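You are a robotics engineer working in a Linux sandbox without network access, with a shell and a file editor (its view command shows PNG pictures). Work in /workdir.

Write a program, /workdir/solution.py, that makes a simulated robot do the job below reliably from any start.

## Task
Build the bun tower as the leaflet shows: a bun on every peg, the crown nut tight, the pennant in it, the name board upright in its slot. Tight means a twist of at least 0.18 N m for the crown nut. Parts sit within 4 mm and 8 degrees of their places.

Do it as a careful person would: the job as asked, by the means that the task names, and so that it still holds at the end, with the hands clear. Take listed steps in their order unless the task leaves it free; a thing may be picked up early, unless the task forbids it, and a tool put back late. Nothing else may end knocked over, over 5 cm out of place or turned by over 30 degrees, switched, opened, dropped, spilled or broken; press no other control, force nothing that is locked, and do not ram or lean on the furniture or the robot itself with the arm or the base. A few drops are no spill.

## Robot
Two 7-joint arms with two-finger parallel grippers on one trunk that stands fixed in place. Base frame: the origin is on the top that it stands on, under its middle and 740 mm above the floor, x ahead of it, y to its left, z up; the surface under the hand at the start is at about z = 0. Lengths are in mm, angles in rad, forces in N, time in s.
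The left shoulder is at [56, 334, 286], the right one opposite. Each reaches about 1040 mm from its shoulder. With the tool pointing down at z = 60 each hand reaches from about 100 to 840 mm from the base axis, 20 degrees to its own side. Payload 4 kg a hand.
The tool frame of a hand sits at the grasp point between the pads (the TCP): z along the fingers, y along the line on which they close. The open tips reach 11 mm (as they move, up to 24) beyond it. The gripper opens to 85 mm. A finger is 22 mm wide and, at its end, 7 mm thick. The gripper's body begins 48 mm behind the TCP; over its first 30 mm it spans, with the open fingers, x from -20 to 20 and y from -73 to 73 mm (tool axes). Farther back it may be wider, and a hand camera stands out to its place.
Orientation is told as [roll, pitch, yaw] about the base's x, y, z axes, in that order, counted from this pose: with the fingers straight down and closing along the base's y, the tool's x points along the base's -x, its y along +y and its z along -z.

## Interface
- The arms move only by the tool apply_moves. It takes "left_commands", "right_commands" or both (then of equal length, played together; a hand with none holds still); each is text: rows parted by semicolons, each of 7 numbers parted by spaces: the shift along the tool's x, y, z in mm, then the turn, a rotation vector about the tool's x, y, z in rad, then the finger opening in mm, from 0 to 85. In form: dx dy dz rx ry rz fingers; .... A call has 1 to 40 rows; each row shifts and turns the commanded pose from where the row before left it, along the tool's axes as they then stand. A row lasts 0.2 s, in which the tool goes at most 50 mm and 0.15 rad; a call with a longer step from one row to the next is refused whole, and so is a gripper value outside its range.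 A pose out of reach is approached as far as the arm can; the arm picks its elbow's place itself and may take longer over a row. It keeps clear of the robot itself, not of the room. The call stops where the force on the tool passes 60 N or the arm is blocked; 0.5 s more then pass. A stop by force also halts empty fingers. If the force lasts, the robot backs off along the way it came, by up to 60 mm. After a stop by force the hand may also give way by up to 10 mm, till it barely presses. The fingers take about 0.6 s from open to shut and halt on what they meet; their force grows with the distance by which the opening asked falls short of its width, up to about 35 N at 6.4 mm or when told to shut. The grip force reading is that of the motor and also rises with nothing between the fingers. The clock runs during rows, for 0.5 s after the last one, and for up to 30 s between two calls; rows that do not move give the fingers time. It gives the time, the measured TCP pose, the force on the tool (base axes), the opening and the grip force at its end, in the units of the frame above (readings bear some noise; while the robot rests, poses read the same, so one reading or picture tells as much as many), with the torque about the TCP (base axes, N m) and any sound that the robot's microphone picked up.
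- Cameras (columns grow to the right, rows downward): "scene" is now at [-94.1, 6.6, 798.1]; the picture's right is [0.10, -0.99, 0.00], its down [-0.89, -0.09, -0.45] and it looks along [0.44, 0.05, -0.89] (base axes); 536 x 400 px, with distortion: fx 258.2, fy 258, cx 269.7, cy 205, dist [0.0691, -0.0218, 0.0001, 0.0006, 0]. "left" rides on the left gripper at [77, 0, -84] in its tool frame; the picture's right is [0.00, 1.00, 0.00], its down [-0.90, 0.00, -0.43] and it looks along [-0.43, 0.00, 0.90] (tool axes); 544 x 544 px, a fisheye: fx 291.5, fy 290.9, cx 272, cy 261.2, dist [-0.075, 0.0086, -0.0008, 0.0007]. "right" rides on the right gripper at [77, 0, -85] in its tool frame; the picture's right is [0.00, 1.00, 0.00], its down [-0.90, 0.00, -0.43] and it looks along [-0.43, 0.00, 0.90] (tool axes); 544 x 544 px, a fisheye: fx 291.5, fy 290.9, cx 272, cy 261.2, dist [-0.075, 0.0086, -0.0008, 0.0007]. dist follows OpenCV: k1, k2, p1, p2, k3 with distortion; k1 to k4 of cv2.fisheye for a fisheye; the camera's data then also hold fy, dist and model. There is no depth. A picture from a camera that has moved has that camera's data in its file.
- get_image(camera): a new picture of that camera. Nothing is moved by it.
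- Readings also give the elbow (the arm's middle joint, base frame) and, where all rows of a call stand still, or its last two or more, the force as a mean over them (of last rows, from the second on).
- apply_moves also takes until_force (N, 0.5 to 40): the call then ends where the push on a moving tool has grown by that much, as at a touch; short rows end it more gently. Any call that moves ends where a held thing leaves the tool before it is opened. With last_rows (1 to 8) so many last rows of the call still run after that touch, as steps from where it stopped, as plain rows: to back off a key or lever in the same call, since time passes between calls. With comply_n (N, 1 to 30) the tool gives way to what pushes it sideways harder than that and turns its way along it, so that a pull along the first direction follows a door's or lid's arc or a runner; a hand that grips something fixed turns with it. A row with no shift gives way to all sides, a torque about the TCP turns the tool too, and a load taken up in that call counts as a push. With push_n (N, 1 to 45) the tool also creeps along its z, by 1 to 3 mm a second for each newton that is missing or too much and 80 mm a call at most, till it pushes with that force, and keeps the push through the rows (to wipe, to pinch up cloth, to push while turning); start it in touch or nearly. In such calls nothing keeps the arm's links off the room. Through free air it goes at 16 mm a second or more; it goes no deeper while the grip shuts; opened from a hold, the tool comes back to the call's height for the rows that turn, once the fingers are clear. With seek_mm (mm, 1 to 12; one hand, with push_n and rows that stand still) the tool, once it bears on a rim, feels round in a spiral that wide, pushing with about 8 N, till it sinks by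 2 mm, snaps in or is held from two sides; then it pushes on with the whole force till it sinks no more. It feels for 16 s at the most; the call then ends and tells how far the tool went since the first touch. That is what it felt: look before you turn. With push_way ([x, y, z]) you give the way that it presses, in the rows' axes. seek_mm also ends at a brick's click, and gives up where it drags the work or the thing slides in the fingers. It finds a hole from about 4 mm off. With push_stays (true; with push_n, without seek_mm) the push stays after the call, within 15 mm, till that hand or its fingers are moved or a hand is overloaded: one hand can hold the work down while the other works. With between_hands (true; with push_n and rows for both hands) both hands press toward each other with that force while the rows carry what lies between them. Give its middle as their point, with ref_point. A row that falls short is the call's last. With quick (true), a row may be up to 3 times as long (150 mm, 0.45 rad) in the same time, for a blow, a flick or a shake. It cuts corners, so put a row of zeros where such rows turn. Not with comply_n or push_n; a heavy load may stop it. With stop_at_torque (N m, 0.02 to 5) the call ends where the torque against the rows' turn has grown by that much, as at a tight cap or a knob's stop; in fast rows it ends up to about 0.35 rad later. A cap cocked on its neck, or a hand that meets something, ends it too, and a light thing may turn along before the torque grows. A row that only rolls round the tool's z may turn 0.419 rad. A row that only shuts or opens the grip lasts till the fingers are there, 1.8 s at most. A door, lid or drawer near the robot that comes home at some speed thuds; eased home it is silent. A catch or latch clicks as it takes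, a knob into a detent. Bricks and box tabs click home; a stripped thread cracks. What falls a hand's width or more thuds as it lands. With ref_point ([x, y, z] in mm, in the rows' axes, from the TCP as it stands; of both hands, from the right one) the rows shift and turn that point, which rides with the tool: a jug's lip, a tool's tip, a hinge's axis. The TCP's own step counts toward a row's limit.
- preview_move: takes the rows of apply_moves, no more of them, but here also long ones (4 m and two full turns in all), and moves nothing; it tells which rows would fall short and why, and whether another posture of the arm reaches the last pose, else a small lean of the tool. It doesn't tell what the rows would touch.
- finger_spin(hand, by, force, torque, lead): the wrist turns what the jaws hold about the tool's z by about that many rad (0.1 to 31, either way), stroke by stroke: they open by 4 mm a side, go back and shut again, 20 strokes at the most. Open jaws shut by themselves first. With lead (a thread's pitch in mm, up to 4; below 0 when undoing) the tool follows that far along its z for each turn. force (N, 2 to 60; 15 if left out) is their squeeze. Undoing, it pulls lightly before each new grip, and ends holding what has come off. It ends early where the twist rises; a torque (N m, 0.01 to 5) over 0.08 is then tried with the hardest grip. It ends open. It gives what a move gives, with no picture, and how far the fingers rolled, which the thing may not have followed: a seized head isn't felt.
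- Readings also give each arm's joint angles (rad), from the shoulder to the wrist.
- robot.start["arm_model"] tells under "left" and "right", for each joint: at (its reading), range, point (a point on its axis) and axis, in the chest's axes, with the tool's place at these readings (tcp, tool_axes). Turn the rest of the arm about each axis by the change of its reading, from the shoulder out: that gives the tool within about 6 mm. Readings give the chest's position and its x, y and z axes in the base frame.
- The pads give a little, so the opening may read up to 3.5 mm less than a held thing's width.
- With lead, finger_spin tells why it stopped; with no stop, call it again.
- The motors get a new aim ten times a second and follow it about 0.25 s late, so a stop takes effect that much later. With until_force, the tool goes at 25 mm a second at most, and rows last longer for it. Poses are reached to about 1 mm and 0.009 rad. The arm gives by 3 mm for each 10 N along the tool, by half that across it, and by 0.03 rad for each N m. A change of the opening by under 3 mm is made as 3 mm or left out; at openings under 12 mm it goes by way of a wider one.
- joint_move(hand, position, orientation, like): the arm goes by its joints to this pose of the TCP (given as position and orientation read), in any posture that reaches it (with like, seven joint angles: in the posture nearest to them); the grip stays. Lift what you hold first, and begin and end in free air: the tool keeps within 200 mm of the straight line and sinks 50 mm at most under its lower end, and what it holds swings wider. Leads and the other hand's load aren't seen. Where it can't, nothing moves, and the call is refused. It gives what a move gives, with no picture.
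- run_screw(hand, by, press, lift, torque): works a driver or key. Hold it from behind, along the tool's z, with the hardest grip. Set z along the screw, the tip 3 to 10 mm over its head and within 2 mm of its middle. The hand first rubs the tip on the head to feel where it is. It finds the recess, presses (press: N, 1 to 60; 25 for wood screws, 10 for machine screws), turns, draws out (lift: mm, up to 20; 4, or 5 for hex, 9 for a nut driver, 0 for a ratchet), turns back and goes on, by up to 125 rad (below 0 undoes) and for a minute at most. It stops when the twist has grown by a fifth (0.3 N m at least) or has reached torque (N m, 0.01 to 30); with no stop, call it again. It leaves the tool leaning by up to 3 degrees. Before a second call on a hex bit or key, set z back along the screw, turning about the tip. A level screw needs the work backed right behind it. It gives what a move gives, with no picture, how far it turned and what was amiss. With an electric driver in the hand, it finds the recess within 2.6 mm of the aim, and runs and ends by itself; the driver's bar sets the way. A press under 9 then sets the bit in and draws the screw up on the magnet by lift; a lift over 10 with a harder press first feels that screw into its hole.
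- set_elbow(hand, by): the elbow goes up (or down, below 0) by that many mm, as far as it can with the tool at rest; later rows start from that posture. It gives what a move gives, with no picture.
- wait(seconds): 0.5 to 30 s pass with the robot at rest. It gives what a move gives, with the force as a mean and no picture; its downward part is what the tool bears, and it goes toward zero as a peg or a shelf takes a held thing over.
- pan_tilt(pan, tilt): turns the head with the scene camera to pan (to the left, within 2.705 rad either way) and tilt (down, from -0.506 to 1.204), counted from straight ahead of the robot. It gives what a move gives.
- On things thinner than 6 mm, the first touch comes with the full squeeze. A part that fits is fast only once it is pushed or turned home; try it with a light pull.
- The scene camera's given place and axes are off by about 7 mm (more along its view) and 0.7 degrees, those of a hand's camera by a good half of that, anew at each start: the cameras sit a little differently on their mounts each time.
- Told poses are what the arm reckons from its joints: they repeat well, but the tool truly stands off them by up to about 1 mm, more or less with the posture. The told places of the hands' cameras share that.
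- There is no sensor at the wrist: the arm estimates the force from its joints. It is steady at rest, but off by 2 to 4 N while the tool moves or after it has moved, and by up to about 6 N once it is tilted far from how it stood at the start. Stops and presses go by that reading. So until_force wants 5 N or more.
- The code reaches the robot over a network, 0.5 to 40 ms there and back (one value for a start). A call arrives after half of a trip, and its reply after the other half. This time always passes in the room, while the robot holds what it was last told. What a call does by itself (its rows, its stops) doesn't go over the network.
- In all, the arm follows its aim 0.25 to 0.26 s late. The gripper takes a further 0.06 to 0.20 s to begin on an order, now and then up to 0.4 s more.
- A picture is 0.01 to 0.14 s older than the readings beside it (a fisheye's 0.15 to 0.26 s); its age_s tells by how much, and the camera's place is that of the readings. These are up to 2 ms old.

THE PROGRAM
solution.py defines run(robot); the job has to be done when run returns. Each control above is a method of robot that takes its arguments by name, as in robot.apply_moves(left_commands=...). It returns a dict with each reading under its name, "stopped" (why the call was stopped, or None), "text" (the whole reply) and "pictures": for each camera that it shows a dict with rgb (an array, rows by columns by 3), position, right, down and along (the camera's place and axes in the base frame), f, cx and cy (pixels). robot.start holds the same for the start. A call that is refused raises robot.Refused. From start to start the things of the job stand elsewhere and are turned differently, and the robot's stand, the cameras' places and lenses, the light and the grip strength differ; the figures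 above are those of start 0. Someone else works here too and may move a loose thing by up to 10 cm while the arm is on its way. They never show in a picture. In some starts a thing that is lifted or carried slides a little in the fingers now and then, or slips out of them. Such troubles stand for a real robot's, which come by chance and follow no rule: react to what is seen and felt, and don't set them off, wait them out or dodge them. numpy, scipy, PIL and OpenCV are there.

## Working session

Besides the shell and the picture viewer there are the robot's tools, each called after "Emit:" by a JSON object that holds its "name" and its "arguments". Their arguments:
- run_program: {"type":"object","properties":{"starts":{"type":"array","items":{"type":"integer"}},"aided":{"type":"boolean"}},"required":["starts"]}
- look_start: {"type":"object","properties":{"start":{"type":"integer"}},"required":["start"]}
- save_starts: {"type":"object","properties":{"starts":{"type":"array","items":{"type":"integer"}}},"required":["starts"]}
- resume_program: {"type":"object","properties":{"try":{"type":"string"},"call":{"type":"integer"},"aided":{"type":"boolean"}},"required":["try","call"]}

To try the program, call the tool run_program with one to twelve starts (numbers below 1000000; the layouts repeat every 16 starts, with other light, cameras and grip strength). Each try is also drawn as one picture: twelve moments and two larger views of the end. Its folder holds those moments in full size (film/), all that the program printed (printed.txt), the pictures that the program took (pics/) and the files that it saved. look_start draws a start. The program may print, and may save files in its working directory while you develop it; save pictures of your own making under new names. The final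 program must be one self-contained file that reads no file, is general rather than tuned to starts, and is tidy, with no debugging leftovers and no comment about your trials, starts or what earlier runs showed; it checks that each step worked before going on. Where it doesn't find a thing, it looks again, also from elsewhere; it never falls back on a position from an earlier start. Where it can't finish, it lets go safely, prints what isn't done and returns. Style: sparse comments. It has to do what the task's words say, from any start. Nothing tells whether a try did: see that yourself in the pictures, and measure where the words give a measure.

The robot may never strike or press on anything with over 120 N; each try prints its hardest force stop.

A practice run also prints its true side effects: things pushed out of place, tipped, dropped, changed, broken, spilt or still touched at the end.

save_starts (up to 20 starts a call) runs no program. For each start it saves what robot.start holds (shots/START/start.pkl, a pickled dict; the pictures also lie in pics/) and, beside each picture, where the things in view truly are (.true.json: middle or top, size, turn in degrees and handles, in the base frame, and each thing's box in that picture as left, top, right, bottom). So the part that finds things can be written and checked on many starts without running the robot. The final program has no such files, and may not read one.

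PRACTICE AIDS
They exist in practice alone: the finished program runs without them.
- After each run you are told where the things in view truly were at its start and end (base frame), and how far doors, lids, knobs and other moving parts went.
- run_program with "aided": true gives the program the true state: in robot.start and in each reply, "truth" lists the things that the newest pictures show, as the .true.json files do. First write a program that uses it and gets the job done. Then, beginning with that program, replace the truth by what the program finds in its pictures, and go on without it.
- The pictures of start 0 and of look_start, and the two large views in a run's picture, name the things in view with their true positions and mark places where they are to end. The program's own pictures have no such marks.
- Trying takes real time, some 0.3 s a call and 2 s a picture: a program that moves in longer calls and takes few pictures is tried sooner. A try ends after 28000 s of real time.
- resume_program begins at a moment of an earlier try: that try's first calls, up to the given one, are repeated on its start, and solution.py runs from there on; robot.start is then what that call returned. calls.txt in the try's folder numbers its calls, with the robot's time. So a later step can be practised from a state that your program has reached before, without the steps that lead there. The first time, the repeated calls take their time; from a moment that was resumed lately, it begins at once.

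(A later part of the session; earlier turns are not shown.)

```bash
cd /workdir && cat src/p2_arm.py src/p3_parts.py src/p4_find.py
```

```text
FINGERS_DOWN = np.diag([-1.0, 1.0, -1.0])
UPPER_ARM, FOREARM, WRIST, NEAREST, FARTHEST, MOST_BEND = 420.8, 314.3, 309.5, 262.0, 715.0, 1.97


class Setback(Exception):
    """A step went wrong in a way that is worth a fresh look and another try."""


class Unfinished(Exception):
    """The job cannot be completed."""


def tool_axes(facing, lean=0.0):
    """Fingers down, the camera on the side `facing`, the wrist leaning to that side by `lean`."""
    out = heading(facing)
    x, z = np.cos(lean) * out - np.sin(lean) * UP, -np.sin(lean) * out - np.cos(lean) * UP
    return np.array([x, np.cross(z, x), z]).T


def rotation_vector(rotation):
    return Rotation.from_matrix(rotation).as_rotvec()


def finger_tip(gap):
    return np.interp(gap, (0, 22, 44, 68, 85), (23.7, 24, 21.8, 16.7, 10.6))


def hand_shape(gap):
    """Spheres (x, y, z, radius) in the tool's frame that cover the hand, its camera and the wrist."""
    tip, half = finger_tip(gap), gap / 2
    finger = [(x, half + 3.5, tip - back, 3.6) for x in (-7.5, 0, 7.5) for back in (3.5, 14, 25)]
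    for side in (-1, 1):
        finger += [(5 * side, half + 11, tip - 38, 9), (10 * side, half + 22, tip - 52, 10),
                   (10 * side, half / 2 + 14, -60, 10), (5 * side, 55, -72, 15)]
    body = [(0, 0, -95, 38), (0, 0, -130, 40), (77, 0, -84, 24), (55, 0, -115, 24)]
    return np.vstack([finger, np.multiply(finger, (1, -1, 1, 1)), body, box([0], [0], range(-175, -320, -45), [48])])


class Arm:
    def __init__(self, robot, name):
        self.robot, self.name = robot, name
        self.inward = 1 if name == "right" else -1
        self.shoulder = np.array([60.0, -330.0 * self.inward, 286.0])
        self.mount, self.marks = np.zeros(6), []
        self.opening = 85.0
        self.read(robot.start)
        self.aim = self.pose

    def read(self, reply):
        self.reply = reply
        rotation = Rotation.from_euler("xyz", reply[self.name + "_orientation"]).as_matrix() @ FINGERS_DOWN
        self.pose = Pose(np.array(reply[self.name + "_position"], float), rotation)
        self.gap = reply[self.name + "_finger_gap"]
        self.force = np.array(reply[self.name + "_force"], float)
        self.joints = reply[self.name + "_joint angles"]

    def polar(self, pose):
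        """The wrist's azimuth and distance from the shoulder's axis, and the hand's turn against that azimuth."""
        wrist = pose.position - WRIST * pose.rotation[:, 2] - self.shoulder
        return bearing(wrist), np.hypot(*wrist[:2]), wrap(bearing(pose.rotation[:, 0]) - bearing(wrist))

    def spare_reach(self, pose):
        wrist = pose.position - WRIST * pose.rotation[:, 2] - self.shoulder
        stretch, radius, azimuth = np.linalg.norm(wrist), np.hypot(*wrist[:2]), bearing(wrist)
        crook = np.arccos(np.clip((FOREARM ** 2 + stretch ** 2 - UPPER_ARM ** 2) / (2 * FOREARM * stretch), -1, 1))
        slope = np.arctan2(wrist[2], radius) - crook
        bend = np.arccos((np.cos(slope) * heading(azimuth) + np.sin(slope) * UP) @ pose.rotation[:, 2])
        return min(stretch - NEAREST, FARTHEST - stretch, radius - 150, 250 * (MOST_BEND - bend), 200 * (2.2 - abs(azimuth)))

    def station(self, azimuth, radius, turn, z):
        azimuth, turn = azimuth * self.inward, turn * self.inward
        position = self.shoulder + radius * heading(azimuth)
        return Pose(np.array([*position[:2], z]), tool_axes(azimuth + turn))

    def rows(self, poses, step):
        rows, (position, rotation) = [], self.aim
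        for pose in poses:
            shift, turn = pose.position - position, rotation_vector(rotation.T @ pose.rotation)
            count = int(np.ceil(max(np.linalg.norm(shift) / step, np.linalg.norm(turn) / 0.145, 1e-6)))
            for _ in range(count):
                rows.append((*(shift @ rotation / count), *(turn / count)))
                rotation = rotation @ turned(turn / count)
            position = pose.position
        return rows

    def text(self, rows):
        return ";".join(" ".join(f"{value:.5f}" for value in (*row, self.opening)) for row in rows)

    def move(self, *poses, step=45.0, rest=0, **options):
        """Go through the poses in straight lines; False if the arm was stopped or fell short."""
        rows = self.rows(poses, step) + [(0,) * 6] * rest
        for first in range(0, len(rows), 40):
            self.read(self.robot.apply_moves(**{self.name + "_commands": self.text(rows[first:first + 40])}, **options))
            if self.reply["stopped"] or "out of reach" in self.reply["text"]:
                self.aim = self.pose
                return False
        self.aim = poses[-1] if poses else self.aim
        drift = self.pose.position - self.aim.position
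        if "push_n" in options:
            self.aim = self.pose
        elif np.linalg.norm(drift) > 1.6:
            self.aim = self.aim.shifted(0.7 * drift)
        return True

    def raise_elbow(self):
        with contextlib.suppress(self.robot.Refused):
            self.read(self.robot.set_elbow(hand=self.name, by=300))
            self.aim = self.pose
            note("elbow", self.reply[self.name + "_joint angles"], self.reply["stopped"])

    def fingers(self, opening):
        self.opening = opening
        self.move(rest=2)

    def path(self, goal, height):
        """Up to `height`, round the shoulder without winding the wrist past its stop, and down to the goal."""
        ends = []
        for pose in (self.aim, goal):
            azimuth, radius, turn = self.polar(pose)
            tilt = rotation_vector(tool_axes(azimuth + turn).T @ pose.rotation)
            ends.append(np.array([azimuth, radius, turn, *tilt]))
        wound = self.inward * self.joints[6]
        ends[0][2] = wound + wrap(ends[0][2] - wound)
        nearest = ends[0][2] + wrap(ends[1][2] - ends[0][2])
        ends[1][2] = nearest if abs(nearest) < 3.3 else ends[1][2]
        change = ends[1] - ends[0]
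        sweep = abs(change[0] + change[2]) + np.linalg.norm(change[3:])
        count = int(max(sweep / 0.14, np.hypot(change[0] * max(ends[0][1], ends[1][1]), change[1]) / 43)) + 1
        poses = []
        for azimuth, radius, turn, *tilt in np.linspace(*ends, count + 1):
            rotation = tool_axes(azimuth + turn) @ turned(tilt)
            place = (self.shoulder + radius * heading(azimuth) + WRIST * rotation[:, 2]) * (1, 1, 0) + height * UP
            drawn_in = (Pose(place - by * heading(azimuth), rotation) for by in np.arange(0, radius - 300, 5))
            poses.append(next((pose for pose in drawn_in if self.spare_reach(pose) > -3), Pose(place, rotation)))
        return poses + [goal]

    def picture(self):
        return View(self.robot.get_image(camera=self.name)["pictures"][self.name], self.mount)

    def calibrate(self, view, seen):
        for thing, pose in seen:
            if thing.kind.turns > 2:
                point = pose.position + UP * thing.kind.contours[0].points[:, 2].max()
                blur = np.hypot(0.4, 0.3 * view.pixel_size(point))
                self.marks.append((thing.serial, *view.told, (point - view.position) @ view.axes, point[2], blur))
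        if self.marks:
            self.mount = mount_error(self.marks)


# A part's own frame has its origin in the middle of its underside and z up.
# body: upright cylinders (x, y, radius, top). entry: how far it slides onto its seat.
# turns: how many headings are alike, of the FACINGS that are tried.
Kind = namedtuple("Kind", "name contours body grips opening entry turns")
# The pads meet the part at `height`, `depth` from their ends, and stay above `floor`.
Grip = namedtuple("Grip", "lean height width depth floor")
Deck = namedtuple("Deck", "kind colour radius seat face pegs circle first")
Seat = namedtuple("Seat", "kind deck pose peg", defaults=(None,))
FACINGS = 24


def grips(leans, *shape):
    return [Grip(lean, *shape) for lean in leans]


def peg_places(count, radius):
    return circle(radius, 0, count)


def disc_body(radius, face, sleeve, count, pegs):
    return [(0, 0, radius, face), (0, 0, 11, sleeve)] + [(x, y, 3, face + 12) for x, y, _ in peg_places(count, pegs)]


STAMP_HEIGHT = 28.8
STAMP = Contour(circle(11.5, STAMP_HEIGHT), "red", least=0.08)
BUN = Kind("bun", [Contour(circle(10.75, STAMP_HEIGHT), "red", "line", 0.08)], [(0, 0, 22.5, 20), (0, 0, 16, 31)],
           grips((0, -0.25, 0.25, -0.45, 0.45, 0.6), 9, 44.3, 5, 2.8), 62, 12, FACINGS)
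BASE = Kind("base", [Contour(lathe((92, 0), (92, 23), (91, 24)), "red")],
            disc_body(93, 24, 70, 5, 64.5) + [(0, 0, 4, 184)] + [(-105, y, 10, 20) for y in range(-32, 33, 16)],
            [], 0, 0, 1)
WIDE = Kind("wide tier", [Contour(lathe((76, 0), (76, 6)), "gold")], disc_body(76, 6, 52, 4, 52),
            grips((0.45, -0.45, 0.6), 39, 22, 12, 15), 48, 114, 4)
SMALL = Kind("small tier", [Contour(lathe((64, 0), (64, 6)), "green")], disc_body(64, 6, 52, 3, 40),
             grips((0, 0.25, -0.25, 0.45, -0.45), 39, 22, 12, 15), 48, 62, 3)
NUT_TOP = [Contour(circle(5, 32), "dark"), Contour(lathe((9, 20), (9, 32)), "shine", keep=lambda p: p[:, 2] > 31.9)]
NUT = Kind("crown nut", NUT_TOP + [Contour(lathe((13.6, 0), (13.6, 12)), "gold", keep=lambda p: p[:, 2] < 0.1)],
           [(0, 0, 14.5, 32)], grips((0,), 8, 26.8, 5, 3) + grips((0.3, -0.3, 0.5, 0.65), 25, 18, 7, 16),
           50, 4, FACINGS)
FLAG = np.array([(2.8, 0, 26), (2.8, 0, 54), (46, 0, 40)])
KNOB = lathe((3, 55), (6.5, 59), (6.5, 68), (4.3, 72))
PENNANT = Kind("pennant", [Contour(FLAG, "pink", least=0.2), Contour(KNOB, "gold")],
               [(0, 0, 7, 72), (18, 0, 6, 49), (38, 0, 8, 44)], grips((0, 0.25, -0.25), 63.5, 12.9, 8, 55), 36, 18, 1)
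SLAB = box((-2.3, 2.3), (-35, 35), (0, 44))
BOARD_EDGE = Contour(SLAB, "slate", least=0.2, keep=lambda p: p[:, 2] > 16)
BOARD = Kind("name board", [Contour(box([-2.3], (-33.5, 33.5), (12.7, 42)), "light", "line", 0.05),
                            Contour(SLAB, "slate", least=0.2, keep=lambda p: p[:, 2] > 43.9)],
             [(0, y, 8, 44) for y in range(-27, 28, 18)], grips((0.2, 0.1, 0.35, 0, 0.5), 34, 70, 9, 19), 85, 12, 2)
SLOT = [Contour(box((-8, 8), (-39.3, 39.3), (0, 20)), "red", keep=lambda p: p[:, 0] < 7),
        Contour(box((-3.3, 1.8), (-35.2, 35.2), [20]), "dark", least=0.15)]
SLOT_PLACE = Pose.upright((-105, 0, 0))

DECKS = [Deck(BASE, "red", 92, 0, 24, 5, 64.5, 0), Deck(WIDE, "gold", 76, 70, 6, 4, 52, np.pi / 4),
         Deck(SMALL, "green", 64, 122, 6, 3, 40, 0)]
TIERS = {deck.kind.name: deck for deck in DECKS[1:]}
NUT_LOOSE, NUT_TIGHT, PENNANT_IN_RACK, BOARD_IN_RACK = 181.5, 174.0, 7.0, 8.0


def leaflet():
    """The seats in the order of building, in the frame of the base, whose x points away from the slot."""
    for level, deck in enumerate(DECKS):
        pose = Pose.upright(UP * deck.seat, deck.first)
        if level:
            yield Seat(deck.kind, level - 1, pose)
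        for peg, place in enumerate(peg_places(deck.pegs, deck.circle)):
            yield Seat(BUN, level, pose @ Pose.upright(place + UP * deck.face), peg)
    yield Seat(NUT, 2, Pose.upright(UP * NUT_LOOSE))
    yield Seat(PENNANT, 2, Pose.upright(UP * (NUT_TIGHT + 14), -np.pi / 2))
    yield Seat(BOARD, 0, SLOT_PLACE.raised(8))


Sighting = namedtuple("Sighting", "kind pose score")
SLIDE_AND_TURN = (8, 8, 0, 0, 0, 0.15)


def top_view(view, z, cell):
    """A grid of places at height z under the camera, and where each of them is in the picture."""
    half = min(1.3 * (view.position[2] - z) + 60, 500)
    ticks = np.arange(-half, half, cell)
    grid = np.stack(np.meshgrid(view.position[0] + ticks, view.position[1] + ticks, z, indexing="ij"), -1)[:, :, 0]
    return grid, view.project(grid)


def ring_mean(image, inner, outer, cell):
    ticks = cell * np.arange(-(outer // cell) - 1, outer // cell + 2)
    radius = np.hypot(*np.meshgrid(ticks, ticks))
    kernel = np.clip(0.5 + np.minimum(radius - (inner or -cell), outer - radius) / cell, 0, 1)
    return cv2.filter2D(image, -1, np.float32(kernel / kernel.sum()))


def peaks(score, grid, least, spacing, most=30):
    """The best local maxima of a score, as places on the table."""
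    size = 2 * int(spacing / (grid[1, 0, 0] - grid[0, 0, 0])) + 1
    found = (score > least) & (score == ndimage.maximum_filter(score, size))
    places = []
    for place in grid[found][np.argsort(-score[found])][:300] * (1, 1, 0):
        if len(places) < most and all(apart(place, other) > spacing for other in places):
            places.append(place)
    return places


def blobs(view, colour, z, inside, outside, least, cell, most=30):
    grid, pixels = top_view(view, z, cell)
    image = view.read(view.mask[colour], pixels)
    score = ring_mean(image, *inside, cell) - ring_mean(image, *outside, cell)
    return peaks(score, grid, least, inside[1] + 8, most)


def best_match(view, probes, place, spread=0, cell=3, yaws=np.linspace(-np.pi, np.pi, 48, endpoint=False)):
    """The upright pose near a place at which probes (colour, weight, points) score highest."""
    ticks = np.arange(-spread, spread + 1, cell)
    places = place + box(ticks, ticks, [0])
    rotations = Rotation.from_rotvec(np.outer(yaws, UP)).as_matrix()
    score = sum(weight * view.share(colour, places[:, None, None] + points @ rotations.transpose(0, 2, 1))
                for colour, weight, points in probes)
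    which, yaw = np.unravel_index(np.argmax(score), score.shape)
    return Pose(places[which], rotations[yaw]), score.max()


def find_buns(view):
    grid, pixels = top_view(view, STAMP_HEIGHT, 1.5)
    red, white = view.read(view.field["red"], pixels), view.read(view.mask["white"], pixels)
    score = (ring_mean(red, 0, 11.5, 1.5) - ring_mean(red, 13, 16, 1.5)) * (ring_mean(white, 13, 17, 1.5) > 0.55)
    for place in peaks(score, grid, 0.06, 20, 60):
        if (view.share("white", circle(17, 22) + place) > 0.65 and view.share("white", circle(34, 12) + place) < 0.32
                and 0.02 < view.share("red", lathe((3, 30), (7, 30), (10.7, 29)) + place) < 0.8):
            contours = BUN.contours if view.pixel_size(place) < 0.9 else [STAMP]
            pose, share = fit(view, contours, Pose.upright(place), (3, 3, 0, 0, 0, 0), reach=2)
            if share > 0.5:
                yield Sighting(BUN, pose, share)


def peg_turn(view, deck, pose, span, taken=()):
    """The turn, of up to `span`, that lays a deck's bare pegs on those in the picture; None if they don't show."""
    turns = np.arange(-span, span, 0.006)
    angles = turns[:, None] + [2 * np.pi * peg / deck.pegs for peg in range(deck.pegs) if peg not in taken]
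    feet = deck.circle * np.stack([np.cos(angles), np.sin(angles), 0 * angles], -1)
    middle = pose.carry(feet[:, :, None] + np.outer(deck.face + np.array([2.5, 6, 9.5]), UP))
    aside = unit(np.cross(middle - view.position, pose.rotation[:, 2]))
    left, *peg, right = (view.at(view.colour, middle + aside * by) for by in (-5.5, -2, 0, 2, 5.5))

    def unlike(a, b):
        return np.linalg.norm(a - b, axis=-1) / (np.linalg.norm(a + b, axis=-1) + 0.3)

    ridge = np.mean([np.minimum(unlike(part, left), unlike(part, right)) for part in peg], axis=0)
    flanks = [view.at(view.mask[deck.colour], middle + aside * by) for by in (-6, 6)]
    likely = np.minimum(*flanks) * (1 - view.at(view.mask["white"], middle))
    score = (likely * np.clip(ridge - 0.7 * unlike(left, right), 0, 0.15)).mean(axis=2).sum(axis=1)
    score = ndimage.gaussian_filter1d(score, 3)
    top = np.clip(score - 0.6 * score.max(), 0, None) * (abs(turns - turns[np.argmax(score)]) < 5 / deck.circle)
    return np.average(turns, weights=top) if score.max() > 0.025 else None


def deck_turn(view, deck, pose, taken):
    """How far a deck is turned from a pose, by its bare pegs and by the buns on the others."""
    turns = [peg_turn(view, deck, pose, 0.2, taken)] if len(taken) < deck.pegs else []
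    for place in peg_places(deck.pegs, deck.circle)[taken]:
        bun, share = fit(view, BUN.contours, pose @ Pose.upright(place + UP * deck.face), (5, 5, 0, 0, 0, 0), reach=5)
        seen = pose.inverse().carry(bun.position)
        if share > 0.55 and abs(np.hypot(*seen[:2]) - deck.circle) < 2.5:
            turns.append(wrap(bearing(seen) - bearing(place)))
    return np.median([turn for turn in turns if turn is not None] or [0.0])


def find_discs(view, deck, lift=0.0):
    rims = (15, deck.radius - 6), (deck.radius + 12, deck.radius + 26)
    for place in blobs(view, deck.colour, lift + deck.face, *rims, 0.4, 4, 2):
        pose, share = fit(view, deck.kind.contours, Pose.upright(place + UP * lift), reach=12)
        if share > 0.45:
            yield pose, share


def find_tier(view, deck):
    for pose, share in find_discs(view, deck):
        turn = peg_turn(view, deck, pose, np.pi / deck.pegs + 0.1)
        if turn is not None:
            yield Sighting(deck.kind, pose.spun(turn), share)


def find_base(view):
    probes = [("red", 1, box((-110, -100), np.linspace(-36, 36, 9), [19])),
              ("red", -1, box((-110, -100), (-58, -50, 50, 58), [10])), ("red", -1, box([-128], (-30, 0, 30), [0]))]
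    for pose, share in find_discs(view, DECKS[0]):
        pose, score = best_match(view, probes, pose.position, yaws=np.linspace(-np.pi, np.pi, 180))
        turn = peg_turn(view, DECKS[0], pose, 0.15)
        if turn is not None and score > 0.45:
            yield Sighting(BASE, pose.spun(turn), share * score)


def find_nuts(view):
    foot, around, rim, bore = circle(11, 4, 16), circle(18, 0, 16), circle(7, 32, 12), circle(2, 32, 6)
    probes = [("brass", 1, foot), ("brass", -1, around), ("bright", 1, rim), ("bright", -1, bore), ("wood", -0.5, rim)]
    for place in blobs(view, "brass", 14, (0, 11), (25, 35), 0.35, 2, 6):
        pose, _ = best_match(view, probes, place, 12, 1, [0])
        pose, share = fit(view, NUT.contours, pose, (3, 3, 0, 0, 0, 0), reach=2.5)
        hollow = view.share("bright", pose.carry(bore)) < 0.7 * view.share("bright", pose.carry(rim))
        alone = view.share("wood", pose.carry(circle(26, 0))) > 0.35 and view.share("brass", pose.carry(around)) < 0.4
        warm = view.share("brass", pose.carry(foot)) > 0.35 and view.at(view.field["red"], pose.carry(foot)).mean() > -0.06
        if share > 0.66 and hollow and alone and warm:
            yield Sighting(NUT, pose, share)


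def find_pennants(view, z=PENNANT_IN_RACK):
    cloth = np.array([(8, 0, 34), (8, 0, 40), (8, 0, 46), (16, 0, 36), (16, 0, 44), (24, 0, 40), (32, 0, 40)])
    probes = [("pink", 1, cloth), ("brass", 1, circle(3, 65, 6)), ("brass", -0.5, circle(13, 65, 8))]
    for place in blobs(view, "pink", z + 40, (0, 10), (35, 45), 0.08, 2, 2):
        pose, score = best_match(view, probes, place + UP * z, 27)
        if score > 1.0:
            pose, share = fit(view, PENNANT.contours, pose, SLIDE_AND_TURN, reach=4)
            if share > 0.4:
                yield Sighting(PENNANT, pose, share)


def find_boards(view):
    along, up = np.linspace(-31, 31, 7), (24, 32, 40)
    face, lettering = box([-2], along, up + (43,)), box([-2], np.linspace(-22, 22, 15), np.linspace(24, 37, 5))
    sides = [box([0], [-38.5], up), box([0], [38.5], up), box([3], along, [47])]
    probes = [("slate", 3, face), ("olive", 1, lettering[::4])] + [("slate", -1, side) for side in sides]
    for place in blobs(view, "olive", 33, (0, 12), (48, 60), 0.2, 2.5, 8):
        facing_away = bearing(place - view.position) + np.linspace(-1.2, 1.2, 27)
        pose, _ = best_match(view, probes, place + UP * BOARD_IN_RACK, 18, 2, facing_away)
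        if view.share("wood", pose.carry(box((-9, -14), along, [-BOARD_IN_RACK]))) > 0.6:
            pose, _ = best_match(view, probes, place, 18, 2, facing_away)
        pose, share = fit(view, [BOARD_EDGE], pose, SLIDE_AND_TURN, reach=4)
        contrast = sorted(view.share("slate", pose.carry(face)) - view.share("slate", pose.carry(side)) for side in sides)
        face_on = unit(pose.position + 30 * UP - view.position) @ pose.rotation[:, 0] > 0.3
        lettered = view.share("olive", pose.carry(lettering)) > 0.4 and view.share("gold", pose.carry(lettering)) > 0.1
        if share > 0.65 and face_on and lettered and contrast[0] > 0.15 and contrast[1] > 0.35:
            yield Sighting(BOARD, pose, share)


def sightings(view):
    return itertools.chain(find_buns(view), find_base(view), find_tier(view, DECKS[1]), find_tier(view, DECKS[2]),
                           find_nuts(view), find_pennants(view), find_boards(view))


def mount_error(marks):
    """How a hand's camera really sits, from the rays along which it saw things that stayed put."""
    which, place, axes, ray, z, blur = map(np.array, zip(*marks))
    which = np.unique(which, return_inverse=True)[1]

    def misses(mount):
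        origin = place + axes @ mount[:3]
        way = np.einsum("nij,nj->ni", axes, ray @ turned(mount[3:] / 1000).T)
        seen = (origin + way * ((z - origin[:, 2]) / way[:, 2])[:, None])[:, :2]
        mean = np.stack([np.bincount(which, c / blur ** 2) / np.bincount(which, blur ** -2) for c in seen.T], 1)
        return np.r_[((seen - mean[which]) / blur[:, None]).ravel(), mount / (5, 5, 10, 8, 8, 8)]

    rough = least_squares(misses, np.zeros(6), loss="soft_l1", f_scale=3).x
    return least_squares(misses, rough, loss="cauchy", f_scale=2).x
```

```bash
cd /workdir && cat src/p5_table.py src/p6_plan.py
```

```text
class Thing:
    serials = itertools.count()

    def __init__(self, kind, pose):
        self.kind, self.pose, self.serial = kind, pose, next(self.serials)
        self.picture, self.coarseness, self.votes, self.inspected = None, np.inf, 0.0, False

    def update(self, view, pose, score):
        size = view.pixel_size(pose.position)
        moved = apart(pose.position, self.pose.position) > 3 + 5 * size
        if moved or size < max(1.2 * self.coarseness, 0.9):
            self.pose, self.coarseness = pose, size
        self.picture, self.votes = view.picture, self.votes + score / max(size, 0.8)


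def cylinders(kind, pose):
    body = np.array(kind.body, float)
    tops = pose.carry(body[:, [0, 1, 3]])
    return np.c_[tops[:, :2], body[:, 2], tops[:, 2]]


def distance_to(points, posts):
    side = apart(points[..., None, :], posts) - posts[:, 2]
    over = points[..., None, 2] - posts[:, 3]
    distance = np.hypot(np.maximum(side, 0), np.maximum(over, 0)) + np.minimum(np.maximum(side, over), 0)
    return distance.min(axis=-1, initial=500.0)


class Table:
    """The loose parts, the tower as far as it is built, and the space that has been seen to be free."""
    CELL = 10.0
    VOXELS = np.float32(np.mgrid[-300:850:CELL, -1250:950:CELL, CELL:300:CELL]).transpose(1, 2, 3, 0)
    AHEAD = np.array([heading(angle) for angle in np.linspace(-0.9, 0.9, 19)])

    def __init__(self):
        self.free = np.zeros(self.VOXELS.shape[:3], bool)
        self.doubts = np.zeros(self.VOXELS.shape[:3], int)
        self.far_edge = self.room = None
        self.things, self.built = [], []
        self.base, self.twists = None, [0.0]

    def carve(self, view, seen=()):
        """Whatever lies on a line of sight to bare wood or to a known thing is free."""
        clear = cv2.medianBlur(np.uint8(view.mask["wood"]), 3)
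        for thing, pose in seen:
            for x, y, radius, top in cylinders(thing.kind, pose):
                hull = view.project(lathe((radius + 7, 0), (radius + 7, top + 3)) + (x, y, 0))
                cv2.fillConvexPoly(clear, cv2.convexHull(np.int32(hull)), 1)
        clear = cv2.erode(clear, np.ones((5, 5), np.uint8), borderValue=0)
        lit = cv2.erode(cv2.medianBlur(np.uint8(1 - view.mask["dark"]), 7), np.ones((9, 9), np.uint8), borderValue=0)
        open_question = ~self.free
        points = self.VOXELS[open_question]
        pixels = view.project(points).T[::-1]
        below = points[:, 2] < view.position[2] - 0.4 * apart(points, view.position)
        self.free[open_question] = below & (ndimage.map_coordinates(clear, pixels, order=0) > 0)
        self.doubts[open_question] += below & (ndimage.map_coordinates(lit, pixels, order=0) > 0)
        top = self.VOXELS[:, :, 0][ndimage.binary_opening(self.free[:, :, 0], iterations=2)]
        self.far_edge, self.room = (top @ self.AHEAD.T).max(axis=0, initial=0.0), None

    def solid(self):
        """Voxels that were in sight more than once, never proved free, and stand on others like them."""
        solid = ~self.free & (self.doubts > 1)
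        for z in range(1, solid.shape[2]):
            overhang = (np.ones((1, 1)), np.ones((3, 3)), None)[z % 3]
            solid[:, :, z] &= ndimage.binary_dilation(solid[:, :, z - 1], overhang)
        return solid

    def take_in(self, view):
        """Update everything from the picture of an empty hand; gives the things seen, with their poses in it."""
        self.things = [thing for thing in self.things if not self.is_gone(view, thing)]
        if self.base:
            self.follow_tower(view)
        seen = []
        for kind, pose, score in sightings(view):
            if self.base and (kind is BASE or self.hidden_by_tower(view, pose.position + 20 * UP)):
                continue
            near = [t for t in self.things if t.kind is kind and apart(t.pose.position, pose.position) < 30]
            if not near:
                near = [Thing(kind, pose)]
                self.things += near
            near[0].update(view, pose, score)
            seen.append((near[0], pose))
        self.carve(view, seen)
        return seen

    @staticmethod
    def is_gone(view, thing):
        *_, radius, top = thing.kind.body[0]
        probes = thing.pose.carry(circle(0.4 * radius, 0.85 * top))
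        return thing.kind.turns > 2 and view.pixel_size(probes[0]) < 1.6 and view.share("wood", probes) > 0.85

    def hidden_by_tower(self, view, point):
        return distance_to(np.linspace(point, view.position, 60), self.tower(rod=False)).min() < 0

    def candidates(self, kind):
        things = [thing for thing in self.things if thing.kind is kind]
        most = max((thing.votes for thing in things), default=0)
        if kind is not BUN:
            return sorted(things, key=lambda thing: -thing.votes)[:1]
        return sorted(things, key=lambda t: (t.votes < 0.1 * most, apart(t.pose.position, self.base.position)))

    def deck(self, level):
        return self.base @ Pose.upright(UP * DECKS[level].seat, DECKS[level].first + self.twists[level])

    def place_of(self, seat):
        return self.base.spun(self.twists[seat.deck] if seat.kind is BUN else 0) @ seat.pose

    def tower(self, rod=True):
        if not self.base:
            return np.zeros((0, 4))
        posts = np.vstack([cylinders(BASE, self.base)] + [cylinders(s.kind, self.place_of(s)) for s in self.built])
        return posts if rod else posts[posts[:, 2] > 10]

    def follow_tower(self, view, level=-1):
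        """Measure a deck anew and move the whole tower with it; False if it does not show well enough."""
        level %= len(self.twists)
        deck, before = DECKS[level], self.deck(level)
        size = view.pixel_size(before.position)
        pose, share = fit(view, deck.kind.contours, before, (6, 6, 0, 0, 0, 0), reach=5)
        if share < 0.3:
            found = [pose for pose, _ in find_discs(view, deck, deck.seat) if apart(pose.position, before.position) < 130]
            if not found:
                return False
            pose = Pose(found[0].position, before.rotation)
        shift = pose.position - before.position
        if size < 1.0 or np.linalg.norm(shift) > 3 + 5 * size:
            turn = deck_turn(view, deck, pose, [s.peg for s in self.built if s.deck == level and s.kind is BUN])
            self.base = self.base.shifted(shift).spun(0 if level else turn)
            self.twists[level] += turn if level else 0
        return True

    def follow_slot(self, view):
        pose, share = fit(view, SLOT, self.base @ SLOT_PLACE, (5, 5, 0, 0, 0, 0.08), reach=6)
        if share > 0.5:
            self.base = pose @ SLOT_PLACE.inverse()
        return share > 0.5

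    def clearance(self, shape, poses, ignore=None, floor=0.0):
        """How far a shape of spheres stays from everything, at each of the poses."""
        if self.room is None:
            self.room = ndimage.distance_transform_edt(~self.solid(), sampling=self.CELL)
        points = np.array([pose.carry(shape[:, :3]) for pose in poses])
        posts = np.vstack([self.tower()] + [cylinders(t.kind, t.pose) for t in self.things if t is not ignore])
        posts = posts[(posts[:, 3] > floor + 1) & (apart(posts[:, None], points[:, 0]).min(axis=1) < 300)]
        cells = np.moveaxis((points - self.VOXELS[0, 0, 0]) / self.CELL, -1, 0)
        unknown = ndimage.map_coordinates(self.room, cells, order=1, mode="nearest")
        unknown = np.where(points[..., 2] < 300, unknown, np.inf)
        wall = (self.far_edge - points @ self.AHEAD.T).min(axis=-1) + 15
        return (np.minimum.reduce([distance_to(points, posts), unknown, wall]) - shape[:, 3]).min(axis=1)


Pick = namedtuple("Pick", "effort thing arm grip facing")
HOVER, LOOK_UNDER, LIFT = 70.0, 45.0, 60.0
RELAY = 12.0  # the effort of setting a part down on the way and taking it anew


def headings(count):
    return np.arange(count) * 2 * np.pi / count


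def backed(pose, by):
    return pose.shifted(-by * pose.rotation[:, 2])


def grasp(part, grip, facing):
    """The tool's pose for a grip on an upright part."""
    rotation, tip = tool_axes(facing, grip.lean), finger_tip(grip.width)
    offset = UP * grip.height - rotation[:, 2] * (tip - grip.depth)
    lowest = offset[2] - tip * np.cos(grip.lean) - 11 * abs(np.sin(grip.lean))
    return Pose(part.position + offset + UP * max(grip.floor - lowest, 0), rotation)


def part_shape(kind):
    """Small spheres that fill a part's outline."""
    grid = box(*2 * [range(-84, 85, 14)], (4, 18, 32, 46))
    return np.c_[grid, np.full(len(grid), 6)][distance_to(grid, np.array(kind.body, float)) < 2]


class Planner:
    def __init__(self, table, arms):
        self.table, self.arms, self.failures = table, arms, []

    def effort(self, arm, shape, poses, **options):
        """How awkward it is to go through the poses; infinite if they cannot be used."""
        spare = min(arm.spare_reach(pose) for pose in poses)
        room = self.table.clearance(shape, poses, **options).min() if spare > 0 else 0
        if room < 1:
            return np.inf
        turn = abs(arm.polar(poses[0])[2])
        failed = sum(who is arm and np.linalg.norm(where.position - poses[0].position) < 130
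                     and np.linalg.norm(rotation_vector(where.rotation.T @ poses[0].rotation)) < 0.5
                     for who, where in self.failures)
        crowding = max(1 - apart(backed(poses[0], 250).position, arm.shoulder * (1, -1, 1)) / 190, 0)
        strain = 0.15 * turn + 5 * max(turn - 2.5, 0) + max(1 - spare / 50, 0) ** 2
        return 12 / (room + 2) + strain + 10 * crowding + 3 * failed

    def picking(self, arm, thing, tool):
        poses = [tool, backed(tool, HOVER / 2), backed(tool, HOVER), tool.raised(LIFT)]
        return self.effort(arm, hand_shape(thing.kind.opening), poses, ignore=thing, floor=thing.pose.position[2])

    def seating(self, arm, seat, tool):
        kind = seat.kind
        if kind is NUT and (tool.rotation[2, 2] > -0.98 or abs(arm.polar(tool)[2]) > 1.6):
            return np.inf
        poses = [tool, backed(tool, HOVER / 2), backed(tool, HOVER), tool.raised(kind.entry / 2),
                 tool.raised(kind.entry + LOOK_UNDER)]
        return self.effort(arm, hand_shape(kind.opening), poses, floor=self.table.place_of(seat).position[2])

    def pick(self, thing, seat):
        """The easiest way to take a thing so that it can be seated; failing that, to take it at all."""
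        kind, target = thing.kind, self.table.place_of(seat)
        period, options = FACINGS // kind.turns, []
        for arm, (rank, grip) in itertools.product(self.arms, enumerate(kind.grips)):
            if 0.3 * rank > min((option.effort for option in options), default=np.inf) - 1.5:
                continue
            turns = range(0, FACINGS, FACINGS // 2 if kind is BOARD else 1)
            facings = headings(FACINGS)
            picks = {k: self.picking(arm, thing, grasp(thing.pose, grip, thing.pose.yaw + facings[k])) for k in turns}
            if min(picks.values()) < np.inf:
                seats = {k: self.seating(arm, seat, grasp(target, grip, target.yaw + facings[k])) for k in turns}
                for k in turns:
                    seated = min(seats[j] for j in turns if (j - k) % period == 0)
                    effort = picks[k] + min(seated, np.inf if kind is PENNANT else RELAY) + 0.3 * rank
                    options.append(Pick(effort, thing, arm, grip, thing.pose.yaw + facings[k]))
        return min((option for option in options if option.effort < np.inf), key=lambda o: o.effort, default=None)

    def turn_to_seat(self, load, seat):
        """Which of its equal headings a held part is best seated in."""
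        tools = {turn: load.tool_for(self.table.place_of(seat), turn) for turn in headings(seat.kind.turns)}
        efforts = {turn: self.seating(load.arm, seat, tool) for turn, tool in tools.items()}
        best = min(efforts, key=efforts.get)
        return best if efforts[best] < RELAY else None

    def spare_place(self, load, seat):
        """A tool pose that sets a held part down on bare table, from where it can be taken to its seat."""
        arm, kind, radius = load.arm, load.kind, load.kind.body[0][2]
        bare = ndimage.binary_erosion(self.table.free[:, :, 0], iterations=int(radius / self.table.CELL) + 3)
        spots = self.table.VOXELS[::3, ::3, 0][bare[::3, ::3]] * (1, 1, 0)
        ball = np.array([(0, 0, 10, radius + 30)])
        spots = spots[self.table.clearance(ball, [Pose.upright(spot) for spot in spots]) > 0]
        strain = sum(np.maximum(abs(apart(spots, other.shoulder) - 450) - 100, 0) for other in self.arms)
        options = []
        for spot in spots[np.argsort(strain + 0.4 * apart(spots, arm.pose.position))][:120:3]:
            things = [Thing(kind, Pose.upright(spot, turn)) for turn in headings(12)]
            efforts = [self.picking(arm, thing, load.tool_for(thing.pose)) for thing in things]
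            for k in np.argsort(efforts)[:12 if kind is BOARD else 1]:
                onward = efforts[k] < np.inf and self.pick(things[k], seat)
                if onward and onward.effort < RELAY:
                    options.append((efforts[k] + onward.effort, load.tool_for(things[k].pose)))
            if len(options) > 8:
                break
        return min(options, key=lambda option: option[0])[1] if options else None

    def viewpoint(self, arms, place, distance, facing):
        """An arm and a pose from which its camera looks at a place, from about the side `facing`."""
        options = []
        for arm, aside, lean in itertools.product(arms, (0, 0.5, -0.5), (0.3, 0, 0.55, -0.3)):
            pose = backed(Pose(place, tool_axes(facing + aside, lean)), distance)
            options.append((self.effort(arm, hand_shape(85), [pose]) + abs(aside) + 2 * abs(lean - 0.3), arm, pose))
        effort, arm, pose = min(options, key=lambda option: option[0])
        return (arm, pose) if effort < 6 else None

    def route(self, arm, shape, goal):
        """The lowest path to the goal that keeps well clear of everything."""
        routes = []
        lowest = max(arm.aim.position[2], goal.position[2])
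        for height in np.arange(lowest, max(lowest + 1, 420), 25):
            poses = arm.path(goal, height)
            ends = [Pose(position, pose.rotation) for pose, other in ((poses[0], arm.aim), (poses[-2], goal))
                    for position in np.linspace(pose.position, other.position, 8, endpoint=False)]
            across, vertical = (self.table.clearance(shape, part) for part in (poses[:-1], ends))
            lack = max(24 - across.min(), 0) + 3 * max(-vertical.min(), 0)
            routes.append((lack + 0.01 * height, poses))
            if not lack:
                break
        return min(routes, key=lambda route: route[0])[1]
```

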